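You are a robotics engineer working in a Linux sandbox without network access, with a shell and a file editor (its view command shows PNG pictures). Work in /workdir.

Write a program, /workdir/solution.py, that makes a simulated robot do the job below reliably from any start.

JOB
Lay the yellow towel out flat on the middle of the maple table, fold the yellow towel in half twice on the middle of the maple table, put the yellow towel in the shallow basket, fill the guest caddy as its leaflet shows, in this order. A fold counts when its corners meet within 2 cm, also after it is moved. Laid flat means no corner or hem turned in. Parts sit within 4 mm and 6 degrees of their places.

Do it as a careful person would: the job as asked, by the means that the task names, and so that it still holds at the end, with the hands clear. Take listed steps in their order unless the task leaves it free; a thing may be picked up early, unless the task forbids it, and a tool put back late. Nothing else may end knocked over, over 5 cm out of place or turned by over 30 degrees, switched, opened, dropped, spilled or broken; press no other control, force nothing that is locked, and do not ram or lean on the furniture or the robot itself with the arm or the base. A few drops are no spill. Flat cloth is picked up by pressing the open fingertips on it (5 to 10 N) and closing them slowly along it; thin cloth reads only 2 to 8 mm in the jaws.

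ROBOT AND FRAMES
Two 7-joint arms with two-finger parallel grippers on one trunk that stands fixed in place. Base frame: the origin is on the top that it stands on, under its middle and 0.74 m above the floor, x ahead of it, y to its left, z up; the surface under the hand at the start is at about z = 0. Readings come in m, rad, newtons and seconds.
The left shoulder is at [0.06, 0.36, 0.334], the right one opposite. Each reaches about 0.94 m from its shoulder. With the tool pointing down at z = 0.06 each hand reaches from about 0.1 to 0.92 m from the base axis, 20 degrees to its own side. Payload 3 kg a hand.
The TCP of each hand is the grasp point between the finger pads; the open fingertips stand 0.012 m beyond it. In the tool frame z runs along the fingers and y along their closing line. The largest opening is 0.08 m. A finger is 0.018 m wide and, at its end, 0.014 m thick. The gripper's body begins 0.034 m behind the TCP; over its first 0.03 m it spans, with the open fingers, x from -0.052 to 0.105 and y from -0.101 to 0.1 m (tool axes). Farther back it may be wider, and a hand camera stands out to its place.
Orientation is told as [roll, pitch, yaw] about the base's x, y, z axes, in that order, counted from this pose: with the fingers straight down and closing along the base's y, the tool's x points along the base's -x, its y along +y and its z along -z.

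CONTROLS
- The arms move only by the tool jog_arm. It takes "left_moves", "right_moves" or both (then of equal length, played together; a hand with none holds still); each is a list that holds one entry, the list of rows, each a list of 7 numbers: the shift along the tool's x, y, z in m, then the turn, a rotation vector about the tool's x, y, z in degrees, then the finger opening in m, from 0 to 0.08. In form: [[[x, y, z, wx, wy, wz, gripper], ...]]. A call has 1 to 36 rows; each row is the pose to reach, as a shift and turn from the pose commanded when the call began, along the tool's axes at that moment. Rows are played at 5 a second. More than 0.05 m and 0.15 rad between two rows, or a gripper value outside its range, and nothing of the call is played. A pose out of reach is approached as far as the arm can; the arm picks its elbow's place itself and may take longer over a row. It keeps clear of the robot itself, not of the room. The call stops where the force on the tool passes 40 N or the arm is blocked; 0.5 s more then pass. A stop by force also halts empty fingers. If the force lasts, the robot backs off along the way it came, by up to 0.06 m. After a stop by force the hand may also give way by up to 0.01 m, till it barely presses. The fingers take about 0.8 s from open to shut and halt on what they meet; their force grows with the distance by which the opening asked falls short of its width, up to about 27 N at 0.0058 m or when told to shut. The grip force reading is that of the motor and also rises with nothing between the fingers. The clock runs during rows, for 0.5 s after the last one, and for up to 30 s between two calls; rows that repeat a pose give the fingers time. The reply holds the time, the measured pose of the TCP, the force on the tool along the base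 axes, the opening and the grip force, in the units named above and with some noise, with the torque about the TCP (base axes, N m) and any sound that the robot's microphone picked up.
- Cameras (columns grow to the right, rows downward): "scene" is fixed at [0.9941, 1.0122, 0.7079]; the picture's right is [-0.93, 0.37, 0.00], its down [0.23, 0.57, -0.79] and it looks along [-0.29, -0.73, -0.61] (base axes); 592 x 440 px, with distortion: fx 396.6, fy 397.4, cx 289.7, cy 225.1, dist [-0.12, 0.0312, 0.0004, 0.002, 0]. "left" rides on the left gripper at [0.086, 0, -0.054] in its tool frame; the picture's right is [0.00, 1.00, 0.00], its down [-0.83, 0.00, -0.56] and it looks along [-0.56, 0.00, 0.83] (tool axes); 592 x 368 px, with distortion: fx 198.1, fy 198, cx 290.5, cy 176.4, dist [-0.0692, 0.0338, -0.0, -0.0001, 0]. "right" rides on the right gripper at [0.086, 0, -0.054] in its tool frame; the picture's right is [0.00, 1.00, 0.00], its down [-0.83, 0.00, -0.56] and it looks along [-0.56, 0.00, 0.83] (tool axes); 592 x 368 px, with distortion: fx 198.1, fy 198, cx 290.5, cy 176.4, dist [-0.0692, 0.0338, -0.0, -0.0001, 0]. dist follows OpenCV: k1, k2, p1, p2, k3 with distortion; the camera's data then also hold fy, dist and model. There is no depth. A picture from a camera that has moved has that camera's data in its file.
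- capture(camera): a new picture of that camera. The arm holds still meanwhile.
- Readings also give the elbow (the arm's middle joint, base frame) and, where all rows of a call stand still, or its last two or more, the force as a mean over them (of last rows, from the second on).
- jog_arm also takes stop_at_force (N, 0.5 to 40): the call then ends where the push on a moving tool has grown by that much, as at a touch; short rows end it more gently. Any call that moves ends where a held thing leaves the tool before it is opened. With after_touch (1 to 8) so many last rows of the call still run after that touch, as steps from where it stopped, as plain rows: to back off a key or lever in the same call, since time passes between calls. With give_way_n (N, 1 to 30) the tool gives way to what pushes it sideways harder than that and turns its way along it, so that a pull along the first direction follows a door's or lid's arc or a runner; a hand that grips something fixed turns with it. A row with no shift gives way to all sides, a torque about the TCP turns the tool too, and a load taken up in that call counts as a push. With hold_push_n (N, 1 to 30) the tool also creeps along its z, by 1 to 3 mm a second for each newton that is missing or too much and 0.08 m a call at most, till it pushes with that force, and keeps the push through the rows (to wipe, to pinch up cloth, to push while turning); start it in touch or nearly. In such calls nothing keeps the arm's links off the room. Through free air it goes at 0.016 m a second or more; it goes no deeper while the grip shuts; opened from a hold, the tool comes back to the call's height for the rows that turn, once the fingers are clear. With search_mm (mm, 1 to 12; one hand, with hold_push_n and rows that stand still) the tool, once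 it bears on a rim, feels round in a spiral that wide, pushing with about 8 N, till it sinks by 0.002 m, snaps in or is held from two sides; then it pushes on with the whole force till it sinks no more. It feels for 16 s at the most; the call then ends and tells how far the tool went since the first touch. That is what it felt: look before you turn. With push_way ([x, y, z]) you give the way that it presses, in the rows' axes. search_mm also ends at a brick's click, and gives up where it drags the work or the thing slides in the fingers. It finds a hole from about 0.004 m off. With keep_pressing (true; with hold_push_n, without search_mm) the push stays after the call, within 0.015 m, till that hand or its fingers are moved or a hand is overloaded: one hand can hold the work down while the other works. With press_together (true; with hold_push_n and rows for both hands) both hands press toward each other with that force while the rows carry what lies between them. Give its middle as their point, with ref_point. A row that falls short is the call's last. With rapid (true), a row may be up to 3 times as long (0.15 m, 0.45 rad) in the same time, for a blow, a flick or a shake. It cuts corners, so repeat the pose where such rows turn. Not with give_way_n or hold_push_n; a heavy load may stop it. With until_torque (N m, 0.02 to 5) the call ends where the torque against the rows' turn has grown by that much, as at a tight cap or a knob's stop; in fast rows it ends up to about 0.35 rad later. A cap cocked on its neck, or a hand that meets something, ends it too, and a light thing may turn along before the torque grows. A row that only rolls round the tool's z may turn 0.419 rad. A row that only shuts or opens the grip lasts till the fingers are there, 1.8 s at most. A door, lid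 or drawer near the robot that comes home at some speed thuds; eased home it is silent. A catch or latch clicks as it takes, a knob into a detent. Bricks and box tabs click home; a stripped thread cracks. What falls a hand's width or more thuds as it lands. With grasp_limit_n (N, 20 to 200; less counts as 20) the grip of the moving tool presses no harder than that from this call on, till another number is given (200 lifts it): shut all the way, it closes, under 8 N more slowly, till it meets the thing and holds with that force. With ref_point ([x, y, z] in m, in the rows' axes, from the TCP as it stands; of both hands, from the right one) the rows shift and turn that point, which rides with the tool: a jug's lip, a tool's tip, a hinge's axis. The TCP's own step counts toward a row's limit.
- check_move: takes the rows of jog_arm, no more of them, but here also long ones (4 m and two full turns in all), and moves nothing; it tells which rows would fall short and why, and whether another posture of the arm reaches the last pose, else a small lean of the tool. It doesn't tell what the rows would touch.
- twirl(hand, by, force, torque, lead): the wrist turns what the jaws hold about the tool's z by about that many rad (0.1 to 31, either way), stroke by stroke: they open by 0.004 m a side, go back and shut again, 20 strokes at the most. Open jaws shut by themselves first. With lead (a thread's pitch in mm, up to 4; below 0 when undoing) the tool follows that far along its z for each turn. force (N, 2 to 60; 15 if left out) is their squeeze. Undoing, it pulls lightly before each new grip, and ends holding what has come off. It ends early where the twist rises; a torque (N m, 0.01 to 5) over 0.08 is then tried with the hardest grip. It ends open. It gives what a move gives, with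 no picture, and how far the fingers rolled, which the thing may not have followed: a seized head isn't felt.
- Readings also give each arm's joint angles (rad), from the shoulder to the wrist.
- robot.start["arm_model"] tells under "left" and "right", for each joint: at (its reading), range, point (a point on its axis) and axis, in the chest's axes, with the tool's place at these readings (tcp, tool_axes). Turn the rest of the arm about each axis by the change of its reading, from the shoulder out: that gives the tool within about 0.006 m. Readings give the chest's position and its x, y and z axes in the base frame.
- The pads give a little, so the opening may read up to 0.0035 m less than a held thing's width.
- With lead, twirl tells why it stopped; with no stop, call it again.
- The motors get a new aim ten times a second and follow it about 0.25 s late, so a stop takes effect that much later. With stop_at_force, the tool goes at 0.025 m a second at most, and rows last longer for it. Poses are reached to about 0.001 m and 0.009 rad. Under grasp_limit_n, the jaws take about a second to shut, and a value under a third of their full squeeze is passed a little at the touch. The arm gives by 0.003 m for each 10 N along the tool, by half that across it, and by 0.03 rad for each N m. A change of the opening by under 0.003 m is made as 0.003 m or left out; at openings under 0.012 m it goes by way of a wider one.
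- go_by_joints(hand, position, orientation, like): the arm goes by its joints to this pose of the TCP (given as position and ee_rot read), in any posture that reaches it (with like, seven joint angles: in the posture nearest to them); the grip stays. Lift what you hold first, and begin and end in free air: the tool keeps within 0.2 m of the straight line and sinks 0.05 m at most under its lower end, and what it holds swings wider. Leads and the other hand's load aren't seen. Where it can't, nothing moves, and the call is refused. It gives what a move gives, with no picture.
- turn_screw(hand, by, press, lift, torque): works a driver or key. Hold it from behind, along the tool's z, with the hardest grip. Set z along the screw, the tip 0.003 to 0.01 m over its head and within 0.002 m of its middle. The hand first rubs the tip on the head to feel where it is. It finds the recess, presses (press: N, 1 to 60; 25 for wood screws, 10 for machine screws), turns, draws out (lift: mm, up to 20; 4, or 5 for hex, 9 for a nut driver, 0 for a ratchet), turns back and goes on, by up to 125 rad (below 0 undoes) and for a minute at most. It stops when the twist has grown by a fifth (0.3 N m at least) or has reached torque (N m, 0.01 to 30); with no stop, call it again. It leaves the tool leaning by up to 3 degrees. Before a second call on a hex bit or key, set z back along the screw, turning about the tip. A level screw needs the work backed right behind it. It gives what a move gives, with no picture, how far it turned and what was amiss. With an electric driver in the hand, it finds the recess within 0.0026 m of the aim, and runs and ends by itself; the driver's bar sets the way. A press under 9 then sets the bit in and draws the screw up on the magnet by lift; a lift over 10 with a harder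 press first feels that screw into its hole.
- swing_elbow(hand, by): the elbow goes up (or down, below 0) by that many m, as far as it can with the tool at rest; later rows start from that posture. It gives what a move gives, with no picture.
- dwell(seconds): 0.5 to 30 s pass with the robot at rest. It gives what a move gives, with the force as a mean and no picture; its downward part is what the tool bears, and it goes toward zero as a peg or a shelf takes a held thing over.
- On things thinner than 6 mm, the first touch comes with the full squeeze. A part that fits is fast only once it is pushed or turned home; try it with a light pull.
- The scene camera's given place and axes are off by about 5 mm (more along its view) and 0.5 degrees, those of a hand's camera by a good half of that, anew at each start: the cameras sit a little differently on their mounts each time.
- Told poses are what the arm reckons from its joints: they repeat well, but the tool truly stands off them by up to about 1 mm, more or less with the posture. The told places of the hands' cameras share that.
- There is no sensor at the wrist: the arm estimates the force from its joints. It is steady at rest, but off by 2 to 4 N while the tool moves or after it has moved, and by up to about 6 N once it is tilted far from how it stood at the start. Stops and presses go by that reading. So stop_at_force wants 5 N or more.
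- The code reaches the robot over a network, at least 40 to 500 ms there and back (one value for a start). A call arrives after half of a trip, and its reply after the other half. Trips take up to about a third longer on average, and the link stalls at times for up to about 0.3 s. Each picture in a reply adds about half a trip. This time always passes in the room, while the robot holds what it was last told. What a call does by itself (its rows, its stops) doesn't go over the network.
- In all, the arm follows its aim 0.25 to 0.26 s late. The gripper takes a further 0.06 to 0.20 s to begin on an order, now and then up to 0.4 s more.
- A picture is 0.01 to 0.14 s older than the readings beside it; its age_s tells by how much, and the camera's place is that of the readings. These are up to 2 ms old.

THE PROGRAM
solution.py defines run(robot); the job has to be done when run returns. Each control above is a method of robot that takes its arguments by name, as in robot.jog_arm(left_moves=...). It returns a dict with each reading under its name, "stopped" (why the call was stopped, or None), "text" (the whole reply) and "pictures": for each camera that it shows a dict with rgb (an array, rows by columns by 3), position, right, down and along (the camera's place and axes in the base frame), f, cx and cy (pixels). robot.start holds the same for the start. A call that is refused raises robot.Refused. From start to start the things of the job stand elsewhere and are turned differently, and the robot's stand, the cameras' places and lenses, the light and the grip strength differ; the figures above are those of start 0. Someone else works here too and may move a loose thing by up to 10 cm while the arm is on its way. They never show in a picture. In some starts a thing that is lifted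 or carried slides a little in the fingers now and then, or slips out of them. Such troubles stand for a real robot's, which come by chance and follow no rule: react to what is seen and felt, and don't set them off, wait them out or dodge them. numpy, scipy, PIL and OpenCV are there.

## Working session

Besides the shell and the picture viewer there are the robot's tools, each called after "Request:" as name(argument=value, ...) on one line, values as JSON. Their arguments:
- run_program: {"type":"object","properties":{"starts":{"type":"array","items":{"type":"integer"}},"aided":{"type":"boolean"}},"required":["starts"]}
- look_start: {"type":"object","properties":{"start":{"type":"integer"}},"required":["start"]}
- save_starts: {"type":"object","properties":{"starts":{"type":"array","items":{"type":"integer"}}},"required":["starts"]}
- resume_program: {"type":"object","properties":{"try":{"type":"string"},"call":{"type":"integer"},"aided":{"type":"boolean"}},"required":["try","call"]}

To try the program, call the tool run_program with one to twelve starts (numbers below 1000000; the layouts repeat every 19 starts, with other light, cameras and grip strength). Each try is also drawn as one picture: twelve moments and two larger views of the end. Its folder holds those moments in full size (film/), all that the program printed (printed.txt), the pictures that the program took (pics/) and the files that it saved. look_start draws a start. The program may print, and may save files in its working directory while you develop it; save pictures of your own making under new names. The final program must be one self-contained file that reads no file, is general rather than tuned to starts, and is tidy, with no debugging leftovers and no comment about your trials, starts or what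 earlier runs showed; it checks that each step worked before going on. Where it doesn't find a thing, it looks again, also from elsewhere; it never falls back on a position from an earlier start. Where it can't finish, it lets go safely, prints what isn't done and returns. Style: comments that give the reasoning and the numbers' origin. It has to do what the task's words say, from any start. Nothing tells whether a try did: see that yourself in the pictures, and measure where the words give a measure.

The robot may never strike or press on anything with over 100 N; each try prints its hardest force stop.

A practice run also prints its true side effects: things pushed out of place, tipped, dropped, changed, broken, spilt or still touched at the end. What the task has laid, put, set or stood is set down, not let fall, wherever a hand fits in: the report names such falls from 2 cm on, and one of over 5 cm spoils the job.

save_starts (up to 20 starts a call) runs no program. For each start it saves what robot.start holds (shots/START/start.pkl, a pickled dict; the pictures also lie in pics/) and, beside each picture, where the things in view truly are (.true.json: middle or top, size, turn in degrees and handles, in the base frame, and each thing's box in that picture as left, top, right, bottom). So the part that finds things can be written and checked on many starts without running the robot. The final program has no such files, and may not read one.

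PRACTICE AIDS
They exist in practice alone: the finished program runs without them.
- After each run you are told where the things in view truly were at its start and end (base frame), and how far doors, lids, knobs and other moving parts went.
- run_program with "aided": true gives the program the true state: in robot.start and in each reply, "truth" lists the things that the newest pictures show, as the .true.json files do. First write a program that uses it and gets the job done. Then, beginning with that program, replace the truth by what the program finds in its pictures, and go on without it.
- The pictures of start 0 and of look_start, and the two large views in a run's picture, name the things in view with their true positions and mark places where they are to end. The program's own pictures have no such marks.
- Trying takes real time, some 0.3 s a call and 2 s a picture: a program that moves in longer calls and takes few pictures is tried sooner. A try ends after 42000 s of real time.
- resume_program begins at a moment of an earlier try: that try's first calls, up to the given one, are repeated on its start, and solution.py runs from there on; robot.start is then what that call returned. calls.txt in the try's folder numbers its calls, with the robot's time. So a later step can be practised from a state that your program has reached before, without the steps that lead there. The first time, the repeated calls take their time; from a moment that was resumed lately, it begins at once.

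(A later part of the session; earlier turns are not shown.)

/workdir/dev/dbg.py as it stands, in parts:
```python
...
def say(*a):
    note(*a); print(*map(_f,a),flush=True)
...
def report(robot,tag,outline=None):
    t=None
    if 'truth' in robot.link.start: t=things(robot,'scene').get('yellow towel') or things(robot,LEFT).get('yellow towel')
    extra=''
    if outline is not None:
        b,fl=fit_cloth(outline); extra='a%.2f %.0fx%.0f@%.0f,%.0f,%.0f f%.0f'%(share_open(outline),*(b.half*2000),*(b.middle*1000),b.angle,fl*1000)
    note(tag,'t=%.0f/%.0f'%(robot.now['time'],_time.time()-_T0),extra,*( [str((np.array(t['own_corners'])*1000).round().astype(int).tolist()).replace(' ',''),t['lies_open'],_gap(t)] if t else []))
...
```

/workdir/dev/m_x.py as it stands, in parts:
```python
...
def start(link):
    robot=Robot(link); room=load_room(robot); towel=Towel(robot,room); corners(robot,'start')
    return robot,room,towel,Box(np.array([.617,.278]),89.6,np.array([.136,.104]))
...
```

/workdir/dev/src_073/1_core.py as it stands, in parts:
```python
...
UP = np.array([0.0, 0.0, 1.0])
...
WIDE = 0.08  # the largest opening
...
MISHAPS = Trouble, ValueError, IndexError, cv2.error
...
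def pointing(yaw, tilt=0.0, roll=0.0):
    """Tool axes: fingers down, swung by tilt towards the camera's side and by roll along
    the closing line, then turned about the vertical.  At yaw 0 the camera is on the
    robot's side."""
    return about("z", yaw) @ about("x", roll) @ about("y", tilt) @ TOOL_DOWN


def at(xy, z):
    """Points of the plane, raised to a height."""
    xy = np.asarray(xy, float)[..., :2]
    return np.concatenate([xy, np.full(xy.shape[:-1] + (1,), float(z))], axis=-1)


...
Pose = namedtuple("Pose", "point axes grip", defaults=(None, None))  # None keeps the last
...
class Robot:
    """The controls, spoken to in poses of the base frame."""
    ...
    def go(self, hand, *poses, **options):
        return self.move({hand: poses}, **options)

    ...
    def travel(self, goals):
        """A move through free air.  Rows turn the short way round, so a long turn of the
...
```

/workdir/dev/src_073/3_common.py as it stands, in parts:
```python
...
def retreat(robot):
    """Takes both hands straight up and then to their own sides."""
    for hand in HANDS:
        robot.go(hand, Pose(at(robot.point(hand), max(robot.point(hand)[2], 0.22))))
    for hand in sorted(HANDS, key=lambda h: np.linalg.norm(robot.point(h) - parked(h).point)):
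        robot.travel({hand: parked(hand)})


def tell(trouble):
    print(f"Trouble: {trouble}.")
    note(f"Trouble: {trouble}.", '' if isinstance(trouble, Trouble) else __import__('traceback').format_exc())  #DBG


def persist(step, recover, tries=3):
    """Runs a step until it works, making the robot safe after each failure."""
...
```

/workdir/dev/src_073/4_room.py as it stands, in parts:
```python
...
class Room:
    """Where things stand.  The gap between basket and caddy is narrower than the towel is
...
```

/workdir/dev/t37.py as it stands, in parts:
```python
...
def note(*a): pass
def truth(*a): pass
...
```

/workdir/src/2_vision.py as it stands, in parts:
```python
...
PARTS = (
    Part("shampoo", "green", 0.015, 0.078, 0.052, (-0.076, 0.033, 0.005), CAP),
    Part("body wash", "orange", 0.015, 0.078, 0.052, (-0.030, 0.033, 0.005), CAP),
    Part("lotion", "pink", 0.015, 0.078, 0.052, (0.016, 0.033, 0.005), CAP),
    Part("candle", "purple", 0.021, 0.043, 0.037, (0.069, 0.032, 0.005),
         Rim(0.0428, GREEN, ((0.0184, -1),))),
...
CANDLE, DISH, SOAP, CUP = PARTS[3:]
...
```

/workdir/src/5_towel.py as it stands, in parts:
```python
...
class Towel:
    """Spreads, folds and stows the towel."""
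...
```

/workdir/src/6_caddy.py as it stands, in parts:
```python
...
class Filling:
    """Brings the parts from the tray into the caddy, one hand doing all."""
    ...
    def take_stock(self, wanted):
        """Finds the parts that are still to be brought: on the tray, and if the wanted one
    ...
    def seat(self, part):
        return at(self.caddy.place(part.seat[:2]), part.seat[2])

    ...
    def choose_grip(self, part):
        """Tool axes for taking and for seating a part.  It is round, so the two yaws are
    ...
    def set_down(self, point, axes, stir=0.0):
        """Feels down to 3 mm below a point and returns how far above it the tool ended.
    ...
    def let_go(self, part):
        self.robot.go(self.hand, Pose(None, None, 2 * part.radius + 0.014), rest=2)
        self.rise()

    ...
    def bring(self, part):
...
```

```bash
cd /workdir && cat > dev/m_tip.py <<'EOF'
_CAP=880
def _main(link):
    robot=Robot(link)
    rng=np.random.default_rng(int(abs(link.start['right_position'][0])*1e4+abs(link.start['left_position'][1])*1e7+link.start['pictures']['scene']['position'][0]*1e9)%2**31)
    room=persist(lambda: Room(robot), lambda: retreat(robot))
    persist(room.clear, lambda: retreat(robot))
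    towel=Towel(robot,room)
    try: towel.run()
    except MISHAPS as trouble:
        tell(trouble); towel.set_down()
    report(robot,'END')
    persist(room.return_caddy, lambda: retreat(robot))
    f=Filling(robot,room.y_mid)
    persist(f.prepare,f.rise)
    part=[CUP,CUP,CUP,PARTS[0],PARTS[0],PARTS[1],PARTS[2]][rng.integers(7)]
    f.take_stock(part)
    take,put=f.choose_grip(part)
    foot=f.take(part,take)
    t=rng.uniform(.35,.9); xy=f.places[part][:2]*(1-t)+f.seat(part)[:2]*t
    yaw=robot.yaw(f.hand)
    robot.travel({f.hand:Pose(at(xy,.145),pointing(yaw,rng.choice([-28,28]),0))})
    robot.go(f.hand,Pose(None,None,WIDE),rest=6)
    note('TIPPED',part.name,xy,'t=%.0f'%robot.now['time'])
    truth(robot,part,'dropped')
    f.places={}
    def recover():
        truth(robot,part,'trouble'); f.let_go(part); f.places={}
    try:
        persist(lambda:f.bring(part),recover,4); say('RECOVERED',part.name,robot.now['time'])
    except MISHAPS as trouble: say('NOT RECOVERED',part.name,trouble)
def run(link):
    try: _main(link)
    except _TimeUp: say('TIME UP')
EOF
python3 build.py dev/m_tip.py && cp -r src dev/src_074 && (timeout 500 python3 dev/t32.py 2>&1 | tail -8)
```

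```text
1877 lines
[np.float64(-0.037), np.float64(0.031)]
layout 0 Traceback (most recent call last):
  File "/workdir/dev/t32.py", line 12, in <module>
    T.box=Box(T.middle,90,TOWEL_HALF); T.fold(1); T.fold(2); b=T.box; F=np.array(J[-3]).round(2)
                                       ~~~~~~^^^
  File "<string>", line 366, in fold
  File "<string>", line 351, in inspect
ValueError: not enough values to unpack (expected 3, got 2)
```

```bash
cd /workdir && cat dev/t32.py; sed -n 1,60p dev/mock.py
```

```text
src=open('/workdir/dev/t31.py').read().split("if __name__")[0]; exec(src)
def stack(*a): pass
LEAF={2:(.216,.035,98),3:(.198,-.076,98),5:(.198,.057,85),6:(.247,-.148,87),8:(.211,-.046,97),10:(.226,.007,93),14:(.192,.005,88),15:(.235,-.405,89),16:(.205,.037,93),7:(.207,-.089,90),9:(.21,.07,98),12:(.22,-.04,91),13:(.202,-.05,89),17:(.224,-.043,83),18:(.19,-.037,90)}
for s in range(19):
    m=Mock([]); robot=m.R=Robot(m); room=mock_room(robot,s); T=Towel(robot,room); print('layout',s,end=' ')
    oj=m.jog_arm; J=[]; S=[]
    def jog(**k):
        r=oj(**k); J.append(r['left_joint angles']+r['right_joint angles']); S.append([robot.arm[h].stretch(np.array(r[h+'_position']),Rotation.from_euler('xyz',r[h+'_ee_rot']).as_matrix()@TOOL_DOWN) for h in HANDS]); return r
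    m.jog_arm=jog
    T.measure=lambda xy,z,yaw=0:(T.box._replace(angle=nearest(T.box.angle,90,180)),0)
    try:
        T.box=Box(T.middle,90,TOWEL_HALF); T.fold(1); T.fold(2); b=T.box; F=np.array(J[-3]).round(2)
        def shift(goals,cloth): room.basket=goals[0]
        room.shift_basket=shift; room.offer_basket(T.box); n=len(J); T.stow(); A_=np.array(J[n:])
        leaf=np.array(LEAF.get(s,(.22,room.y_mid-.23,90)))
        print('j5,6 fold2',F[[4,5,11,12]],'basket',room.basket.middle.round(3),'stretch',np.min(S[n:],0).round(3),np.max(S[n:],0).round(3),'leaflet %.0f'%(1000*min(clear(j[7:],leaf,SG) for j in A_)+34),'gap',room.basket.gap(b.outline()).min().round(3))
    except Trouble as e: print(e)
import sys,glob,time,pickle,os
exec(open('/workdir/dev/util.py').read())
for f in sorted(glob.glob('/workdir/src/*.py')): exec(open(f).read())
def report(*a): pass
class Mock:
    class Refused(Exception): pass
    def __init__(s,pics):
        s.start=pickle.load(open('/workdir/shots/0/start.pkl','rb')); s.start.pop('truth',None); s.now=dict(s.start); s.pics=pics; s.k=0; s.w=.005; s.R=None
    def jog_arm(s,**kw):
        now=dict(s.now); now['stopped']=None; now['text']=''
        for h in HANDS:
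            if h+'_moves' not in kw: continue
            p=np.array(now[h+'_position']); R=Rotation.from_euler('xyz',now[h+'_ee_rot']).as_matrix()@TOOL_DOWN; lp,lR=p,R
            for r in kw[h+'_moves'][0]:
                q=p+R@r[:3]; Q=R@Rotation.from_rotvec(r[3:6],degrees=True).as_matrix()
                a=Rotation.from_matrix(lR.T@Q).as_rotvec()
                if np.linalg.norm(q-lp)>.05 or np.linalg.norm(a)>(.419 if np.linalg.norm(a[:2])<1e-4 and np.linalg.norm(q-lp)<1e-5 else .15): print('ROW TOO LONG')
                lp,lR=q,Q
                st=s.R.arm[h].stretch(q,Q)
                if st>.70: print('stretch',h,q.round(3),round(st,3))
                j=s.R.arm[h].posture(q,Q)
                if j is None: print('no posture',h,q.round(3),Rotation.from_matrix(Q@TOOL_DOWN).as_euler('xyz',degrees=True).round())
                else:
                    if abs(j[6]-now[h+'_joint angles'][6])>1: print('WRIST JUMP',h,q.round(3))
                    now[h+'_joint angles']=j.tolist()
            now[h+'_position']=q.tolist(); now[h+'_ee_rot']=Rotation.from_matrix(Q@TOOL_DOWN).as_euler('xyz').tolist(); now[h+'_grip_width']=max(r[6],s.w,.009)
            n=len(kw[h+'_moves'][0])
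        now['time']+=n*.2+.8; s.now=now; return now
    def go_by_joints(s,hand,position,orientation,like):
        s.now=dict(s.now); s.now.update({hand+'_position':position,hand+'_ee_rot':orientation,hand+'_joint angles':like,'stopped':None}); return s.now
    def dwell(s,**k): return s.now
    def capture(s,camera):
        p=s.pics[min(s.k,len(s.pics)-1)]; s.k+=1; return {'pictures':{camera:p}}
def mock_room(robot,s):
    sys.path.insert(0,'/workdir/dev'); import lay2; t=lay2.truth(s)
    B=lambda n,half,d=0:Box(np.array(t[n]['centre'][:2]),t[n]['yaw']+d,np.array(half))
    r=Room.__new__(Room); r.robot=robot; r.y_mid=t['middle of the maple table']['top'][1]; r.edge=.74
    r.tray=B('gray toiletry tray',(.11,.075)); r.caddy=B('bamboo guest caddy',CADDY_HALF); r.homes={"basket":B("shallow basket",BASKET_HALF,-90)}
    r.basket=Box(np.array([.28,r.y_mid+.3]),90,np.array(BASKET_HALF))
    m=r.caddy.corners()[:,1].max()
    if m>.085: r.caddy=r.caddy._replace(middle=r.caddy.middle-[0,m-.05])
    return r
```

```bash
cd /workdir && sed -i 's/T.measure=lambda xy,z,yaw=0:(T.box._replace(angle=nearest(T.box.angle,90,180)),0)/T.measure=lambda xy,z,yaw=0:(T.box._replace(angle=nearest(T.box.angle,90,180)),0,[])/' dev/t32.py && (timeout 500 python3 dev/t32.py 2>&1 | tail -22 | cut -c1-200)
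```

```text
layout 14 stretch right [0.773 0.143 0.083] 0.702
j5,6 fold2 [ 1.64  0.32 -0.59  0.49] basket [0.463 0.428] stretch [0.362 0.596] [0.509 0.679] leaflet 32 gap 0.02
layout 15 j5,6 fold2 [-0.72  0.36  1.76  0.25] basket [0.469 0.066] stretch [0.361 0.386] [0.611 0.521] leaflet 144 gap 0.02
layout 16 stretch right [0.773 0.155 0.236] 0.701
stretch right [0.773 0.155 0.236] 0.701
stretch right [0.773 0.155 0.236] 0.701
stretch right [0.773 0.155 0.236] 0.701
stretch right [0.773 0.155 0.215] 0.7
stretch right [0.773 0.155 0.172] 0.701
stretch right [0.773 0.155 0.151] 0.702
stretch right [0.773 0.155 0.164] 0.701
stretch right [0.773 0.155 0.164] 0.701
stretch right [0.773 0.155 0.164] 0.701
stretch right [0.773 0.155 0.164] 0.701
stretch right [0.773 0.155 0.144] 0.702
stretch right [0.773 0.155 0.124] 0.704
stretch right [0.773 0.155 0.103] 0.707
stretch right [0.773 0.155 0.083] 0.71
stretch right [0.757 0.155 0.073] 0.702
j5,6 fold2 [ 1.62  0.33 -0.57  0.52] basket [0.458 0.43 ] stretch [0.359 0.605] [0.508 0.678] leaflet 26 gap 0.02
layout 17 j5,6 fold2 [ 1.77  0.25 -0.73  0.36] basket [0.475 0.37 ] stretch [0.365 0.537] [0.516 0.662] leaflet 48 gap 0.02
layout 18 j5,6 fold2 [ 1.76  0.25 -0.73  0.36] basket [0.473 0.367] stretch [0.362 0.538] [0.516 0.659] leaflet 67 gap 0.02
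```

Request:
run_program(starts=[1102,1103,1104,1105,1106,1107,1108,1109,1111,1113,1117,1118], aided=true)

```text
start 1102: the program ran to its end; ended at 715 s after 427 calls; force stops 0; side effects: none; picture: runs/074_start1102/film.png
truly, at the start (base frame, m): yellow towel middle [0.537, 0.179, 0.022], its own corners [[0.521, 0.118, 0.003], [0.447, 0.237, 0.004], [0.51, 0.242, 0.041], [0.593, 0.085, 0.003]], 29% lying open; middle of the maple table top [0.46, 0.18, 0.0], turned 90.0 degrees; towel basket top [0.507, 0.483, 0.008], turned 110.0 degrees; bamboo guest caddy middle [0.648, -0.106, 0.008], turned -94.0 degrees; mini shampoo middle [0.406, -0.099, 0.043], turned 91.0 degrees; mini lotion middle [0.408, -0.255, 0.043], turned 91.0 degrees; mini body wash middle [0.406, -0.149, 0.043], turned 91.0 degrees; votive candle middle [0.407, -0.202, 0.025], turned 91.0 degrees; round guest dish middle [0.476, -0.112, 0.015], turned 91.0 degrees; guest cup middle [0.478, -0.242, 0.039], turned 91.0 degrees; round guest soap middle [0.479, -0.179, 0.015], turned 91.0 degrees; gray toiletry tray middle [0.444, -0.177, 0.007], turned 91.0 degrees; shallow basket middle [0.507, 0.483, 0.023], turned 110.0 degrees; guest caddy leaflet middle [0.193, -0.07, 0.133], turned 99.0 degrees; red t-shirt middle [0.347, -0.461, 0.036], its own corners (two of the hem, then the upper outer ends) [[0.426, -0.457, 0.005], [0.354, -0.465, 0.005], [0.298, -0.363, 0.005], [0.402, -0.538, 0.005]], the middle of its top edge [0.263, -0.438, 0.009], 20% lying open; small wash tub middle [0.35, -0.452, 0.023], turned 90.0 degrees
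truly, at the end (base frame, m): yellow towel middle [0.494, 0.488, 0.023], its own corners [[0.608, 0.468, 0.011], [0.605, 0.463, 0.016], [0.607, 0.463, 0.022], [0.608, 0.478, 0.029]], 24% lying open; middle of the maple table top [0.46, 0.18, 0.0], turned 90.0 degrees; towel basket top [0.496, 0.481, 0.008], turned 112.0 degrees; bamboo guest caddy middle [0.648, -0.106, 0.008], turned -93.0 degrees; mini shampoo middle [0.406, -0.099, 0.043], turned 91.0 degrees; mini lotion middle [0.408, -0.255, 0.043], turned 91.0 degrees; mini body wash middle [0.406, -0.149, 0.043], turned 91.0 degrees; votive candle middle [0.407, -0.202, 0.025], turned 91.0 degrees; round guest dish middle [0.476, -0.112, 0.015], turned 91.0 degrees; guest cup middle [0.541, 0.05, 0.025], turned 40.0 degrees; round guest soap middle [0.479, -0.179, 0.015], turned 91.0 degrees; gray toiletry tray middle [0.444, -0.177, 0.007], turned 91.0 degrees; shallow basket middle [0.496, 0.481, 0.023], turned 112.0 degrees; guest caddy leaflet middle [0.193, -0.07, 0.133], turned 99.0 degrees; small towel tub middle [0.307, 0.799, 0.023], turned 99.0 degrees
Trouble: a hand fell 18 mm short.
Trouble: a hand fell 18 mm short.
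Trouble: a hand fell 18 mm short.
Trouble: a hand fell 19 mm short.
NOT RECOVERED cup a hand fell 19 mm short

start 1103: the program ran to its end; ended at 626 s after 375 calls; force stops 0; side effects: none; picture: runs/074_start1103/film.png
truly, at the start (base frame, m): yellow towel middle [0.537, 0.279, 0.022], its own corners [[0.521, 0.218, 0.003], [0.447, 0.337, 0.004], [0.51, 0.342, 0.041], [0.593, 0.185, 0.003]], 29% lying open; middle of the maple table top [0.46, 0.28, 0.0], turned 90.0 degrees; towel basket top [0.512, 0.521, 0.008], turned 81.0 degrees; bamboo guest caddy middle [0.651, 0.011, 0.008], turned 82.0 degrees; mini shampoo middle [0.433, -0.015, 0.043], turned 78.0 degrees; mini lotion middle [0.401, -0.168, 0.043], turned 78.0 degrees; mini body wash middle [0.423, -0.064, 0.043], turned 78.0 degrees; votive candle middle [0.412, -0.116, 0.025], turned 78.0 degrees; round guest dish middle [0.498, -0.043, 0.015], turned 78.0 degrees; guest cup middle [0.472, -0.17, 0.039], turned 78.0 degrees; round guest soap middle [0.487, -0.109, 0.015], turned 78.0 degrees; shallow basket middle [0.512, 0.521, 0.023], turned 81.0 degrees; gray toiletry tray middle [0.453, -0.099, 0.007], turned 78.0 degrees; guest caddy leaflet middle [0.201, 0.006, 0.133], turned 78.0 degrees
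truly, at the end (base frame, m): yellow towel middle [0.508, 0.51, 0.02], its own corners [[0.429, 0.595, 0.011], [0.434, 0.597, 0.016], [0.43, 0.6, 0.021], [0.416, 0.585, 0.03]], 26% lying open; middle of the maple table top [0.46, 0.28, 0.0], turned 90.0 degrees; towel basket top [0.509, 0.52, 0.008], turned 78.0 degrees; bamboo guest caddy middle [0.653, 0.01, 0.008], turned 82.0 degrees; mini shampoo middle [0.433, -0.015, 0.043], turned 78.0 degrees; mini lotion middle [0.401, -0.168, 0.043], turned 78.0 degrees; mini body wash middle [0.422, -0.064, 0.043], turned 78.0 degrees; votive candle middle [0.412, -0.116, 0.025], turned 78.0 degrees; round guest dish middle [0.498, -0.043, 0.015], turned 78.0 degrees; guest cup middle [0.686, 0.042, 0.04], turned 30.0 degrees; round guest soap middle [0.487, -0.109, 0.015], turned 78.0 degrees; gray toiletry tray middle [0.453, -0.099, 0.007], turned 78.0 degrees; red t-shirt middle [0.347, -0.361, 0.036], its own corners (two of the hem, then the upper outer ends) [[0.426, -0.357, 0.005], [0.354, -0.365, 0.005], [0.298, -0.263, 0.005], [0.402, -0.438, 0.005]], the middle of its top edge [0.263, -0.338, 0.009], 20% lying open; small wash tub middle [0.35, -0.352, 0.023], turned 90.0 degrees
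RECOVERED cup 625.9

start 1104: the program ran to its end; ended at 881 s after 406 calls; force stops 0; side effects: towel basket was pushed out of place; picture: runs/074_start1104/film.png
truly, at the start (base frame, m): yellow towel middle [0.537, 0.279, 0.022], its own corners [[0.521, 0.218, 0.003], [0.447, 0.337, 0.004], [0.51, 0.342, 0.041], [0.593, 0.185, 0.003]], 29% lying open; middle of the maple table top [0.46, 0.28, 0.0], turned 90.0 degrees; towel basket top [0.494, 0.623, 0.008], turned 108.0 degrees; bamboo guest caddy middle [0.632, -0.13, 0.008], turned -99.0 degrees; mini shampoo middle [0.415, 0.006, 0.043], turned 90.0 degrees; mini lotion middle [0.415, -0.15, 0.043], turned 90.0 degrees; mini body wash middle [0.415, -0.044, 0.043], turned 90.0 degrees; votive candle middle [0.415, -0.097, 0.025], turned 90.0 degrees; round guest dish middle [0.485, -0.008, 0.015], turned 90.0 degrees; guest cup middle [0.485, -0.138, 0.039], turned 90.0 degrees; round guest soap middle [0.487, -0.075, 0.015], turned 90.0 degrees; gray toiletry tray middle [0.452, -0.072, 0.007], turned 90.0 degrees; shallow basket middle [0.494, 0.623, 0.023], turned 108.0 degrees; guest caddy leaflet middle [0.216, 0.035, 0.133], turned 98.0 degrees; red t-shirt middle [0.347, -0.361, 0.036], its own corners (two of the hem, then the upper outer ends) [[0.426, -0.357, 0.005], [0.354, -0.365, 0.005], [0.298, -0.263, 0.005], [0.402, -0.438, 0.005]], the middle of its top edge [0.263, -0.338, 0.009], 20% lying open
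truly, at the end (base frame, m): yellow towel middle [0.582, 0.299, 0.003], its own corners [[0.445, 0.099, 0.003], [0.487, 0.481, 0.003], [0.709, 0.507, 0.006], [0.714, 0.092, 0.003]], 97% lying open; middle of the maple table top [0.46, 0.28, 0.0], turned 90.0 degrees; towel basket top [0.22, 0.606, 0.008], turned 2.0 degrees; bamboo guest caddy middle [0.632, -0.13, 0.008], turned -99.0 degrees; mini shampoo middle [0.415, 0.006, 0.043], turned 90.0 degrees; mini lotion middle [0.415, -0.15, 0.043], turned 90.0 degrees; mini body wash middle [0.415, -0.044, 0.043], turned 90.0 degrees; votive candle middle [0.415, -0.097, 0.025], turned 90.0 degrees; round guest dish middle [0.485, -0.008, 0.015], turned 90.0 degrees; guest cup middle [0.485, -0.138, 0.039], turned 90.0 degrees; round guest soap middle [0.487, -0.075, 0.015], turned 90.0 degrees; gray toiletry tray middle [0.452, -0.072, 0.007], turned 90.0 degrees; red t-shirt middle [0.347, -0.361, 0.036], its own corners (two of the hem, then the upper outer ends) [[0.426, -0.357, 0.005], [0.354, -0.365, 0.005], [0.298, -0.263, 0.005], [0.402, -0.438, 0.005]], the middle of its top edge [0.263, -0.338, 0.009], 20% lying open; small wash tub middle [0.35, -0.352, 0.023], turned 90.0 degrees; guest caddy leaflet middle [0.216, 0.035, 0.133], turned 98.0 degrees
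Trouble: stopped in row 3 (left hand): the held thing left the tool; the commanded pose is now the measured one.
Trouble: a pinch came up empty.
Trouble: the towel does not hang from the hand.
Trouble: a pinch came up empty.
TIME UP

start 1105: the program ran to its end; ended at 648 s after 335 calls; force stops 0; side effects: none; picture: runs/074_start1105/film.png
truly, at the start (base frame, m): yellow towel middle [0.537, 0.179, 0.022], its own corners [[0.521, 0.118, 0.003], [0.447, 0.237, 0.004], [0.51, 0.242, 0.041], [0.593, 0.085, 0.003]], 29% lying open; middle of the maple table top [0.46, 0.18, 0.0], turned 90.0 degrees; towel basket top [0.534, 0.545, 0.008], turned 103.0 degrees; bamboo guest caddy middle [0.636, -0.131, 0.008], turned -83.0 degrees; mini shampoo middle [0.419, -0.094, 0.043], turned 93.0 degrees; mini lotion middle [0.427, -0.25, 0.043], turned 93.0 degrees; mini body wash middle [0.422, -0.144, 0.043], turned 93.0 degrees; votive candle middle [0.425, -0.197, 0.025], turned 93.0 degrees; round guest dish middle [0.49, -0.105, 0.015], turned 93.0 degrees; guest cup middle [0.497, -0.235, 0.039], turned 93.0 degrees; round guest soap middle [0.495, -0.172, 0.015], turned 93.0 degrees; gray toiletry tray middle [0.46, -0.17, 0.007], turned 93.0 degrees; red t-shirt middle [0.347, -0.461, 0.036], its own corners (two of the hem, then the upper outer ends) [[0.426, -0.457, 0.005], [0.354, -0.465, 0.005], [0.298, -0.363, 0.005], [0.402, -0.538, 0.005]], the middle of its top edge [0.263, -0.438, 0.009], 20% lying open
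truly, at the end (base frame, m): yellow towel middle [0.528, 0.536, 0.021], its own corners [[0.422, 0.58, 0.011], [0.422, 0.583, 0.017], [0.418, 0.582, 0.022], [0.413, 0.565, 0.03]], 26% lying open; middle of the maple table top [0.46, 0.18, 0.0], turned 90.0 degrees; towel basket top [0.521, 0.539, 0.008], turned 100.0 degrees; bamboo guest caddy middle [0.637, -0.131, 0.008], turned -83.0 degrees; mini shampoo middle [0.66, -0.051, 0.044], turned 143.0 degrees; mini lotion middle [0.427, -0.25, 0.043], turned 93.0 degrees; mini body wash middle [0.422, -0.144, 0.043], turned 93.0 degrees; votive candle middle [0.425, -0.197, 0.025], turned 93.0 degrees; round guest dish middle [0.49, -0.105, 0.015], turned 93.0 degrees; guest cup middle [0.497, -0.235, 0.039], turned 93.0 degrees; round guest soap middle [0.495, -0.172, 0.015], turned 93.0 degrees; gray toiletry tray middle [0.46, -0.17, 0.007], turned 93.0 degrees; shallow basket middle [0.521, 0.539, 0.023], turned 100.0 degrees; small towel tub middle [0.35, 0.814, 0.023], turned 90.0 degrees
RECOVERED shampoo 646.7

start 1106: the program ran to its end; ended at 884 s after 421 calls; force stops 0; side effects: none; picture: runs/074_start1106/film.png
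truly, at the start (base frame, m): yellow towel middle [0.537, 0.229, 0.022], its own corners [[0.521, 0.168, 0.003], [0.447, 0.287, 0.004], [0.51, 0.292, 0.041], [0.593, 0.135, 0.003]], 29% lying open; middle of the maple table top [0.46, 0.23, 0.0], turned 90.0 degrees; towel basket top [0.522, 0.573, 0.008], turned 80.0 degrees; bamboo guest caddy middle [0.633, -0.095, 0.008], turned 95.0 degrees; mini shampoo middle [0.404, -0.067, 0.043], turned 96.0 degrees; mini lotion middle [0.421, -0.222, 0.043], turned 96.0 degrees; mini body wash middle [0.41, -0.117, 0.043], turned 96.0 degrees; votive candle middle [0.415, -0.169, 0.025], turned 96.0 degrees; round guest dish middle [0.475, -0.073, 0.015], turned 96.0 degrees; guest cup middle [0.49, -0.202, 0.039], turned 96.0 degrees; round guest soap middle [0.485, -0.14, 0.015], turned 96.0 degrees; gray toiletry tray middle [0.45, -0.14, 0.007], turned 96.0 degrees; shallow basket middle [0.522, 0.573, 0.023], turned 80.0 degrees; red t-shirt middle [0.347, -0.411, 0.036], its own corners (two of the hem, then the upper outer ends) [[0.426, -0.407, 0.005], [0.354, -0.415, 0.005], [0.298, -0.313, 0.005], [0.402, -0.488, 0.005]], the middle of its top edge [0.263, -0.388, 0.009], 20% lying open; guest caddy leaflet middle [0.217, -0.022, 0.133], turned 92.0 degrees
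truly, at the end (base frame, m): yellow towel middle [0.523, 0.577, 0.021], its own corners [[0.618, 0.509, 0.03], [0.605, 0.493, 0.022], [0.608, 0.494, 0.016], [0.609, 0.504, 0.011]], 26% lying open; middle of the maple table top [0.46, 0.23, 0.0], turned 90.0 degrees; towel basket top [0.521, 0.571, 0.008], turned 81.0 degrees; bamboo guest caddy middle [0.633, -0.095, 0.008], turned 95.0 degrees; mini shampoo middle [0.403, -0.065, 0.043], turned 96.0 degrees; mini lotion middle [0.418, -0.221, 0.043], turned 97.0 degrees; mini body wash middle [0.408, -0.115, 0.043], turned 96.0 degrees; votive candle middle [0.414, -0.168, 0.025], turned 96.0 degrees; round guest dish middle [0.474, -0.072, 0.015], turned 96.0 degrees; guest cup middle [0.532, -0.109, 0.035], turned 95.0 degrees; round guest soap middle [0.482, -0.139, 0.015], turned 96.0 degrees; gray toiletry tray middle [0.447, -0.139, 0.007], turned 96.0 degrees; shallow basket middle [0.521, 0.571, 0.023], turned 81.0 degrees; guest caddy leaflet middle [0.217, -0.022, 0.133], turned 92.0 degrees
Trouble: the towel's corners no longer meet.
Trouble: the towel's corners no longer meet.
Trouble: the towel's corners no longer meet.
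Trouble: there is no room for the hand round the cup.
Trouble: the fingers did not close on the cup.
TIME UP

start 1107: the program ran to its end; ended at 681 s after 361 calls; force stops 1, the hardest at 40 N; side effects: towel basket was pushed out of place; picture: runs/074_start1107/film.png
truly, at the start (base frame, m): yellow towel middle [0.537, 0.329, 0.022], its own corners [[0.521, 0.268, 0.003], [0.447, 0.387, 0.004], [0.51, 0.392, 0.041], [0.593, 0.235, 0.003]], 29% lying open; middle of the maple table top [0.46, 0.33, 0.0], turned 90.0 degrees; towel basket top [0.484, 0.58, 0.008], turned 95.0 degrees; bamboo guest caddy middle [0.635, 0.047, 0.008], turned -103.0 degrees; mini shampoo middle [0.402, 0.048, 0.043], turned 95.0 degrees; mini lotion middle [0.414, -0.107, 0.043], turned 95.0 degrees; mini body wash middle [0.406, -0.002, 0.043], turned 95.0 degrees; votive candle middle [0.41, -0.055, 0.025], turned 95.0 degrees; round guest dish middle [0.473, 0.04, 0.015], turned 95.0 degrees; guest cup middle [0.483, -0.09, 0.039], turned 95.0 degrees; round guest soap middle [0.48, -0.027, 0.015], turned 95.0 degrees; gray toiletry tray middle [0.445, -0.027, 0.007], turned 95.0 degrees; shallow basket middle [0.484, 0.58, 0.023], turned 95.0 degrees
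truly, at the end (base frame, m): yellow towel middle [0.577, 0.322, 0.003], its own corners [[0.696, 0.118, 0.003], [0.705, 0.528, 0.008], [0.436, 0.506, 0.004], [0.431, 0.138, 0.003]], 95% lying open; middle of the maple table top [0.46, 0.33, 0.0], turned 90.0 degrees; towel basket top [0.233, 0.613, 0.008], turned 179.0 degrees; bamboo guest caddy middle [0.641, -0.029, 0.008], turned -102.0 degrees; mini shampoo middle [0.402, 0.048, 0.043], turned 95.0 degrees; mini lotion middle [0.414, -0.107, 0.043], turned 95.0 degrees; mini body wash middle [0.49, 0.206, 0.019], turned -127.0 degrees; votive candle middle [0.41, -0.055, 0.025], turned 95.0 degrees; round guest dish middle [0.473, 0.04, 0.015], turned 95.0 degrees; guest cup middle [0.483, -0.09, 0.039], turned 95.0 degrees; round guest soap middle [0.48, -0.027, 0.015], turned 95.0 degrees; gray toiletry tray middle [0.445, -0.027, 0.007], turned 95.0 degrees; guest caddy leaflet middle [0.198, 0.057, 0.133], turned 85.0 degrees; shallow basket middle [0.233, 0.613, 0.023], turned 179.0 degrees
Trouble: a finger landed on the caddy.
Trouble: stopped in row 3 (right hand): the held thing left the tool; the commanded pose is now the measured one.
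Trouble: stopped in row 3 (right hand): the held thing left the tool; the commanded pose is now the measured one.
Trouble: stopped in row 3 (left hand): the held thing left the tool; the commanded pose is now the measured one.
Trouble: the towel is not flat.
Trouble: the towel is not flat.
Trouble: the towel is not flat.
Trouble: the towel is not flat.
Trouble: the body wash does not lie where it should.
Trouble: the body wash does not lie where it should.
Trouble: the body wash does not lie where it should.
Trouble: the body wash does not lie where it should.
NOT RECOVERED body wash the body wash does not lie where it should

start 1108: the program ran to its end; ended at 883 s after 416 calls; force stops 0; side effects: towel basket was pushed out of place; fingertip towel is still touched; picture: runs/074_start1108/film.png
truly, at the start (base frame, m): yellow towel middle [0.537, 0.079, 0.022], its own corners [[0.521, 0.018, 0.003], [0.447, 0.137, 0.004], [0.51, 0.142, 0.041], [0.593, -0.015, 0.003]], 29% lying open; middle of the maple table top [0.46, 0.08, 0.0], turned 90.0 degrees; towel basket top [0.529, 0.389, 0.008], turned 107.0 degrees; bamboo guest caddy middle [0.64, -0.317, 0.008], turned -95.0 degrees; mini shampoo middle [0.408, -0.192, 0.043], turned 90.0 degrees; mini lotion middle [0.408, -0.348, 0.043], turned 90.0 degrees; mini body wash middle [0.408, -0.242, 0.043], turned 90.0 degrees; votive candle middle [0.408, -0.295, 0.025], turned 90.0 degrees; round guest dish middle [0.478, -0.206, 0.015], turned 90.0 degrees; guest cup middle [0.478, -0.336, 0.039], turned 90.0 degrees; round guest soap middle [0.48, -0.273, 0.015], turned 90.0 degrees; gray toiletry tray middle [0.445, -0.27, 0.007], turned 90.0 degrees; shallow basket middle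 [0.529, 0.389, 0.023], turned 107.0 degrees; guest caddy leaflet middle [0.247, -0.148, 0.133], turned 87.0 degrees; red t-shirt middle [0.347, -0.561, 0.036], its own corners (two of the hem, then the upper outer ends) [[0.426, -0.557, 0.005], [0.354, -0.565, 0.005], [0.298, -0.463, 0.005], [0.402, -0.638, 0.005]], the middle of its top edge [0.263, -0.538, 0.009], 20% lying open; small wash tub middle [0.35, -0.552, 0.023], turned 90.0 degrees
truly, at the end (base frame, m): yellow towel middle [0.749, 0.107, 0.2], its own corners [[0.799, 0.26, 0.262], [0.802, -0.046, 0.265], [0.694, -0.091, 0.084], [0.745, 0.306, 0.091]], 31% lying open; middle of the maple table top [0.46, 0.08, 0.0], turned 90.0 degrees; towel basket top [0.281, 0.423, 0.008], turned 179.0 degrees; bamboo guest caddy middle [0.64, -0.317, 0.008], turned -95.0 degrees; mini shampoo middle [0.408, -0.192, 0.043], turned 90.0 degrees; mini lotion middle [0.408, -0.348, 0.043], turned 90.0 degrees; mini body wash middle [0.408, -0.242, 0.043], turned 90.0 degrees; votive candle middle [0.408, -0.295, 0.025], turned 90.0 degrees; round guest dish middle [0.478, -0.206, 0.015], turned 90.0 degrees; guest cup middle [0.478, -0.336, 0.039], turned 90.0 degrees; round guest soap middle [0.48, -0.273, 0.015], turned 90.0 degrees
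Trouble: the towel slid out of the fingers.
Trouble: stopped in row 3 (left hand): the held thing left the tool; the commanded pose is now the measured one.
Trouble: a hand fell 52 mm short.
Trouble: a hand fell 32 mm short.
Trouble: a hand fell 26 mm short.
TIME UP

start 1109: the program ran to its end; ended at 674 s after 434 calls; force stops 0; side effects: none; picture: runs/074_start1109/film.png
truly, at the start (base frame, m): yellow towel middle [0.537, 0.179, 0.022], its own corners [[0.521, 0.118, 0.003], [0.447, 0.237, 0.004], [0.51, 0.242, 0.041], [0.593, 0.085, 0.003]], 29% lying open; middle of the maple table top [0.46, 0.18, 0.0], turned 90.0 degrees; towel basket top [0.478, 0.44, 0.008], turned 95.0 degrees; bamboo guest caddy middle [0.606, -0.073, 0.008], turned 88.0 degrees; mini shampoo middle [0.408, -0.092, 0.043], turned 90.0 degrees; mini lotion middle [0.408, -0.248, 0.043], turned 90.0 degrees; mini body wash middle [0.408, -0.142, 0.043], turned 90.0 degrees; votive candle middle [0.408, -0.195, 0.025], turned 90.0 degrees; round guest dish middle [0.478, -0.106, 0.015], turned 90.0 degrees; guest cup middle [0.478, -0.236, 0.039], turned 90.0 degrees; round guest soap middle [0.48, -0.173, 0.015], turned 90.0 degrees; gray toiletry tray middle [0.445, -0.17, 0.007], turned 90.0 degrees; shallow basket middle [0.478, 0.44, 0.023], turned 95.0 degrees; guest caddy leaflet middle [0.207, -0.089, 0.133], turned 90.0 degrees; red t-shirt middle [0.347, -0.461, 0.036], its own corners (two of the hem, then the upper outer ends) [[0.426, -0.457, 0.005], [0.354, -0.465, 0.005], [0.298, -0.363, 0.005], [0.402, -0.538, 0.005]], the middle of its top edge [0.263, -0.438, 0.009], 20% lying open; small wash tub middle [0.35, -0.452, 0.023], turned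 90.0 degrees
truly, at the end (base frame, m): yellow towel middle [0.478, 0.433, 0.021], its own corners [[0.376, 0.486, 0.011], [0.376, 0.49, 0.016], [0.374, 0.49, 0.022], [0.365, 0.471, 0.031]], 26% lying open; middle of the maple table top [0.46, 0.18, 0.0], turned 90.0 degrees; towel basket top [0.469, 0.436, 0.008], turned 92.0 degrees; bamboo guest caddy middle [0.606, -0.073, 0.008], turned 88.0 degrees; mini shampoo middle [0.568, -0.151, 0.029], turned 67.0 degrees; mini lotion middle [0.408, -0.248, 0.043], turned 90.0 degrees; mini body wash middle [0.408, -0.142, 0.043], turned 90.0 degrees; votive candle middle [0.408, -0.195, 0.025], turned 90.0 degrees; round guest dish middle [0.478, -0.106, 0.015], turned 90.0 degrees; guest cup middle [0.478, -0.236, 0.039], turned 90.0 degrees; round guest soap middle [0.48, -0.173, 0.015], turned 90.0 degrees; gray toiletry tray middle [0.445, -0.17, 0.007], turned 90.0 degrees; shallow basket middle [0.469, 0.436, 0.023], turned 92.0 degrees; guest caddy leaflet middle [0.203, -0.076, 0.133], turned 89.0 degrees; small towel tub middle [0.377, 0.74, 0.023], turned 80.0 degrees; red t-shirt middle [0.347, -0.461, 0.036], its own corners (two of the hem, then the upper outer ends) [[0.426, -0.457, 0.005], [0.354, -0.465, 0.005], [0.298, -0.363, 0.005], [0.402, -0.538, 0.005]], the middle of its top edge [0.263, -0.438, 0.009], 20% lying open
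Trouble: a pinch came up empty.
Trouble: the towel's corners no longer meet.
Trouble: the towel's corners no longer meet.
Trouble: the towel's corners no longer meet.
Trouble: the shampoo does not lie where it should.
Trouble: the shampoo does not lie where it should.
Trouble: the shampoo does not lie where it should.
Trouble: the shampoo does not lie where it should.
NOT RECOVERED shampoo the shampoo does not lie where it should

start 1111: the program ran to its end; ended at 843 s after 476 calls; force stops 0; side effects: none; picture: runs/074_start1111/film.png
truly, at the start (base frame, m): yellow towel middle [0.537, 0.329, 0.022], its own corners [[0.521, 0.268, 0.003], [0.447, 0.387, 0.004], [0.51, 0.392, 0.041], [0.593, 0.235, 0.003]], 29% lying open; middle of the maple table top [0.46, 0.33, 0.0], turned 90.0 degrees; towel basket top [0.531, 0.569, 0.008], turned 88.0 degrees; bamboo guest caddy middle [0.631, -0.008, 0.008], turned 100.0 degrees; mini shampoo middle [0.405, 0.054, 0.043], turned 95.0 degrees; mini lotion middle [0.418, -0.101, 0.043], turned 95.0 degrees; mini body wash middle [0.409, 0.005, 0.043], turned 95.0 degrees; votive candle middle [0.414, -0.048, 0.025], turned 95.0 degrees; round guest dish middle [0.476, 0.047, 0.015], turned 95.0 degrees; guest cup middle [0.487, -0.083, 0.039], turned 95.0 degrees; round guest soap middle [0.484, -0.02, 0.015], turned 95.0 degrees; gray toiletry tray middle [0.448, -0.02, 0.007], turned 95.0 degrees; shallow basket middle [0.531, 0.569, 0.023], turned 88.0 degrees; guest caddy leaflet middle [0.21, 0.07, 0.133], turned 98.0 degrees; red t-shirt middle [0.347, -0.311, 0.036], its own corners (two of the hem, then the upper outer ends) [[0.426, -0.307, 0.005], [0.354, -0.315, 0.005],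 [0.298, -0.213, 0.005], [0.402, -0.388, 0.005]], the middle of its top edge [0.263, -0.288, 0.009], 20% lying open; small wash tub middle [0.35, -0.302, 0.023], turned 90.0 degrees
truly, at the end (base frame, m): yellow towel middle [0.523, 0.566, 0.023], its own corners [[0.427, 0.62, 0.011], [0.434, 0.637, 0.012], [0.434, 0.637, 0.018], [0.43, 0.632, 0.025]], 23% lying open; middle of the maple table top [0.46, 0.33, 0.0], turned 90.0 degrees; towel basket top [0.529, 0.572, 0.008], turned 87.0 degrees; bamboo guest caddy middle [0.634, -0.011, 0.008], turned 99.0 degrees; mini shampoo middle [0.544, -0.078, 0.015], turned 5.0 degrees; mini lotion middle [0.418, -0.101, 0.043], turned 95.0 degrees; mini body wash middle [0.409, 0.005, 0.043], turned 95.0 degrees; votive candle middle [0.414, -0.048, 0.025], turned 95.0 degrees; round guest dish middle [0.476, 0.047, 0.015], turned 95.0 degrees; guest cup middle [0.487, -0.083, 0.039], turned 95.0 degrees; round guest soap middle [0.484, -0.02, 0.015], turned 95.0 degrees; gray toiletry tray middle [0.448, -0.02, 0.007], turned 95.0 degrees; red t-shirt middle [0.347, -0.311, 0.036], its own corners (two of the hem, then the upper outer ends) [[0.426, -0.307, 0.005], [0.354, -0.315, 0.005], [0.298, -0.213, 0.005], [0.402, -0.388, 0.005]], the middle of its top edge [0.263, -0.288, 0.009], 20% lying open; shallow basket middle [0.529, 0.572, 0.023], turned 87.0 degrees; small wash tub middle [0.35, -0.302, 0.023], turned 90.0 degrees; guest caddy leaflet middle [0.21, 0.07, 0.133], turned 98.0 degrees
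Trouble: a pinch came up empty.
Trouble: there is no room for the hand round the shampoo.
Trouble: there is no room for the hand round the shampoo.
Trouble: there is no room for the hand round the shampoo.
Trouble: there is no room for the hand round the shampoo.
NOT RECOVERED shampoo there is no room for the hand round the shampoo

start 1113: the program ran to its end; ended at 587 s after 367 calls; force stops 1, the hardest at 53 N; side effects: none; picture: runs/074_start1113/film.png
truly, at the start (base frame, m): yellow towel middle [0.537, 0.279, 0.022], its own corners [[0.521, 0.218, 0.003], [0.447, 0.337, 0.004], [0.51, 0.342, 0.041], [0.593, 0.185, 0.003]], 29% lying open; middle of the maple table top [0.46, 0.28, 0.0], turned 90.0 degrees; towel basket top [0.489, 0.637, 0.008], turned 93.0 degrees; bamboo guest caddy middle [0.644, -0.125, 0.008], turned 87.0 degrees; mini shampoo middle [0.403, -0.013, 0.043], turned 95.0 degrees; mini lotion middle [0.418, -0.168, 0.043], turned 95.0 degrees; mini body wash middle [0.408, -0.062, 0.043], turned 95.0 degrees; votive candle middle [0.413, -0.115, 0.025], turned 95.0 degrees; round guest dish middle [0.474, -0.02, 0.015], turned 95.0 degrees; guest cup middle [0.486, -0.149, 0.039], turned 95.0 degrees; round guest soap middle [0.482, -0.086, 0.015], turned 95.0 degrees; gray toiletry tray middle [0.447, -0.087, 0.007], turned 95.0 degrees; shallow basket middle [0.489, 0.637, 0.023], turned 93.0 degrees
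truly, at the end (base frame, m): yellow towel middle [0.482, 0.624, 0.019], its own corners [[0.38, 0.677, 0.012], [0.387, 0.69, 0.013], [0.384, 0.692, 0.018], [0.376, 0.676, 0.03]], 28% lying open; middle of the maple table top [0.46, 0.28, 0.0], turned 90.0 degrees; towel basket top [0.481, 0.635, 0.008], turned 91.0 degrees; bamboo guest caddy middle [0.644, -0.125, 0.008], turned 87.0 degrees; mini shampoo middle [0.48, -0.103, 0.019], turned 110.0 degrees; mini lotion middle [0.418, -0.168, 0.043], turned 95.0 degrees; mini body wash middle [0.408, -0.062, 0.043], turned 95.0 degrees; votive candle middle [0.413, -0.115, 0.025], turned 95.0 degrees; round guest dish middle [0.474, -0.019, 0.015], turned 95.0 degrees; guest cup middle [0.485, -0.153, 0.039], turned 96.0 degrees; round guest soap middle [0.474, -0.067, 0.015], turned 95.0 degrees; gray toiletry tray middle [0.447, -0.087, 0.007], turned 95.0 degrees; guest caddy leaflet middle [0.215, 0.01, 0.133], turned 98.0 degrees; red t-shirt middle [0.347, -0.361, 0.036], its own corners (two of the hem, then the upper outer ends) [[0.426, -0.357, 0.005], [0.354, -0.365, 0.005], [0.298, -0.263, 0.005], [0.402, -0.438, 0.005]], the middle of its top edge [0.263, -0.338, 0.009], 20% lying open; shallow basket middle [0.481, 0.635, 0.023], turned 91.0 degrees; small wash tub middle [0.35, -0.352, 0.023], turned 90.0 degrees
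Trouble: stopped in row 8 (right hand): the force on the tool passed its limit at 53 N (the readings are from after the stop); the commanded pose is now the measured one.
Trouble: the shampoo does not lie where it should.
Trouble: the shampoo does not lie where it should.
Trouble: the shampoo does not lie where it should.
NOT RECOVERED shampoo the shampoo does not lie where it should

start 1117: the program ran to its end; ended at 529 s after 287 calls; force stops 0; side effects: none; picture: runs/074_start1117/film.png
truly, at the start (base frame, m): yellow towel middle [0.537, -0.121, 0.022], its own corners [[0.521, -0.182, 0.003], [0.447, -0.063, 0.004], [0.51, -0.058, 0.041], [0.593, -0.215, 0.003]], 29% lying open; middle of the maple table top [0.46, -0.12, 0.0], turned 90.0 degrees; towel basket top [0.512, 0.164, 0.008], turned 80.0 degrees; bamboo guest caddy middle [0.65, -0.441, 0.008], turned 85.0 degrees; mini shampoo middle [0.408, -0.402, 0.043], turned 99.0 degrees; mini lotion middle [0.431, -0.556, 0.043], turned 99.0 degrees; mini body wash middle [0.415, -0.451, 0.043], turned 99.0 degrees; votive candle middle [0.423, -0.504, 0.025], turned 99.0 degrees; round guest dish middle [0.479, -0.405, 0.015], turned 99.0 degrees; guest cup middle [0.499, -0.534, 0.039], turned 99.0 degrees; round guest soap middle [0.491, -0.471, 0.015], turned 99.0 degrees; gray toiletry tray middle [0.456, -0.473, 0.007], turned 99.0 degrees; guest caddy leaflet middle [0.235, -0.405, 0.133], turned 89.0 degrees; shallow basket middle [0.512, 0.164, 0.023], turned 80.0 degrees; red t-shirt middle [0.347, -0.761, 0.036], its own corners (two of the hem, then the upper outer ends) [[0.426, -0.757, 0.005], [0.354, -0.765, 0.005], [0.298, -0.663, 0.005], [0.402, -0.838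, 0.005]], the middle of its top edge [0.263, -0.738, 0.009], 20% lying open; small wash tub middle [0.35, -0.752, 0.023], turned 90.0 degrees
truly, at the end (base frame, m): yellow towel middle [0.51, 0.177, 0.021], its own corners [[0.408, 0.121, 0.014], [0.414, 0.134, 0.011], [0.4, 0.135, 0.029], [0.407, 0.12, 0.02]], 27% lying open; middle of the maple table top [0.46, -0.12, 0.0], turned 90.0 degrees; towel basket top [0.513, 0.163, 0.008], turned 81.0 degrees; bamboo guest caddy middle [0.65, -0.442, 0.008], turned 85.0 degrees; mini shampoo middle [0.408, -0.402, 0.043], turned 99.0 degrees; mini lotion middle [0.431, -0.556, 0.043], turned 99.0 degrees; mini body wash middle [0.415, -0.451, 0.043], turned 99.0 degrees; votive candle middle [0.423, -0.504, 0.025], turned 99.0 degrees; round guest dish middle [0.479, -0.405, 0.015], turned 99.0 degrees; guest cup middle [0.681, -0.408, 0.04], turned 99.0 degrees; round guest soap middle [0.491, -0.471, 0.015], turned 99.0 degrees; gray toiletry tray middle [0.456, -0.473, 0.007], turned 99.0 degrees; small towel tub middle [0.327, 0.529, 0.023], turned 91.0 degrees; guest caddy leaflet middle [0.244, -0.397, 0.133], turned 88.0 degrees
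Trouble: a pinch came up empty.
RECOVERED cup 527.9

start 1118: the program ran to its end; ended at 663 s after 352 calls; force stops 0; side effects: none; picture: runs/074_start1118/film.png
truly, at the start (base frame, m): yellow towel middle [0.537, 0.279, 0.022], its own corners [[0.521, 0.218, 0.003], [0.447, 0.337, 0.004], [0.51, 0.342, 0.041], [0.593, 0.185, 0.003]], 29% lying open; middle of the maple table top [0.46, 0.28, 0.0], turned 90.0 degrees; towel basket top [0.525, 0.553, 0.008], turned 65.0 degrees; bamboo guest caddy middle [0.637, -0.123, 0.008], turned -179.0 degrees; mini shampoo middle [0.408, 0.008, 0.043], turned 90.0 degrees; mini lotion middle [0.408, -0.148, 0.043], turned 90.0 degrees; mini body wash middle [0.408, -0.042, 0.043], turned 90.0 degrees; votive candle middle [0.408, -0.095, 0.025], turned 90.0 degrees; round guest dish middle [0.478, -0.006, 0.015], turned 90.0 degrees; guest cup middle [0.478, -0.136, 0.039], turned 90.0 degrees; round guest soap middle [0.48, -0.073, 0.015], turned 90.0 degrees; shallow basket middle [0.525, 0.553, 0.023], turned 65.0 degrees; gray toiletry tray middle [0.445, -0.07, 0.007], turned 90.0 degrees; guest caddy leaflet middle [0.205, 0.037, 0.133], turned 93.0 degrees; red t-shirt middle [0.347, -0.361, 0.036], its own corners (two of the hem, then the upper outer ends) [[0.426, -0.357, 0.005], [0.354, -0.365, 0.005], [0.298, -0.263, 0.005], [0.402, -0.438, 0.005]], the middle of its top edge [0.263, -0.338, 0.009], 20% lying open; small wash tub middle [0.35, -0.352, 0.023], turned 90.0 degrees
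truly, at the end (base frame, m): yellow towel middle [0.528, 0.561, 0.021], its own corners [[0.61, 0.481, 0.012], [0.595, 0.463, 0.011], [0.593, 0.461, 0.017], [0.608, 0.473, 0.029]], 26% lying open; middle of the maple table top [0.46, 0.28, 0.0], turned 90.0 degrees; towel basket top [0.522, 0.555, 0.008], turned 67.0 degrees; bamboo guest caddy middle [0.638, -0.123, 0.008], turned -180.0 degrees; mini shampoo middle [0.408, 0.008, 0.043], turned 90.0 degrees; mini lotion middle [0.408, -0.148, 0.043], turned 90.0 degrees; mini body wash middle [0.595, -0.103, 0.024], turned -30.0 degrees; votive candle middle [0.408, -0.095, 0.025], turned 90.0 degrees; round guest dish middle [0.478, -0.006, 0.015], turned 90.0 degrees; guest cup middle [0.478, -0.136, 0.039], turned 90.0 degrees; round guest soap middle [0.48, -0.073, 0.015], turned 90.0 degrees; gray toiletry tray middle [0.445, -0.07, 0.007], turned 90.0 degrees; shallow basket middle [0.522, 0.555, 0.023], turned 67.0 degrees; red t-shirt middle [0.347, -0.361, 0.036], its own corners (two of the hem, then the upper outer ends) [[0.426, -0.357, 0.005], [0.354, -0.365, 0.005], [0.298, -0.263, 0.005], [0.402, -0.438, 0.005]], the middle of its top edge [0.263, -0.338, 0.009], 20% lying open; small wash tub middle [0.35, -0.352, 0.023], turned 90.0 degrees; guest caddy leaflet middle [0.205, 0.037, 0.133], turned 93.0 degrees
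Trouble: the body wash does not lie where it should.
Trouble: the body wash does not lie where it should.
Trouble: the body wash does not lie where it should.
Trouble: the body wash does not lie where it should.
NOT RECOVERED body wash the body wash does not lie where it should
```

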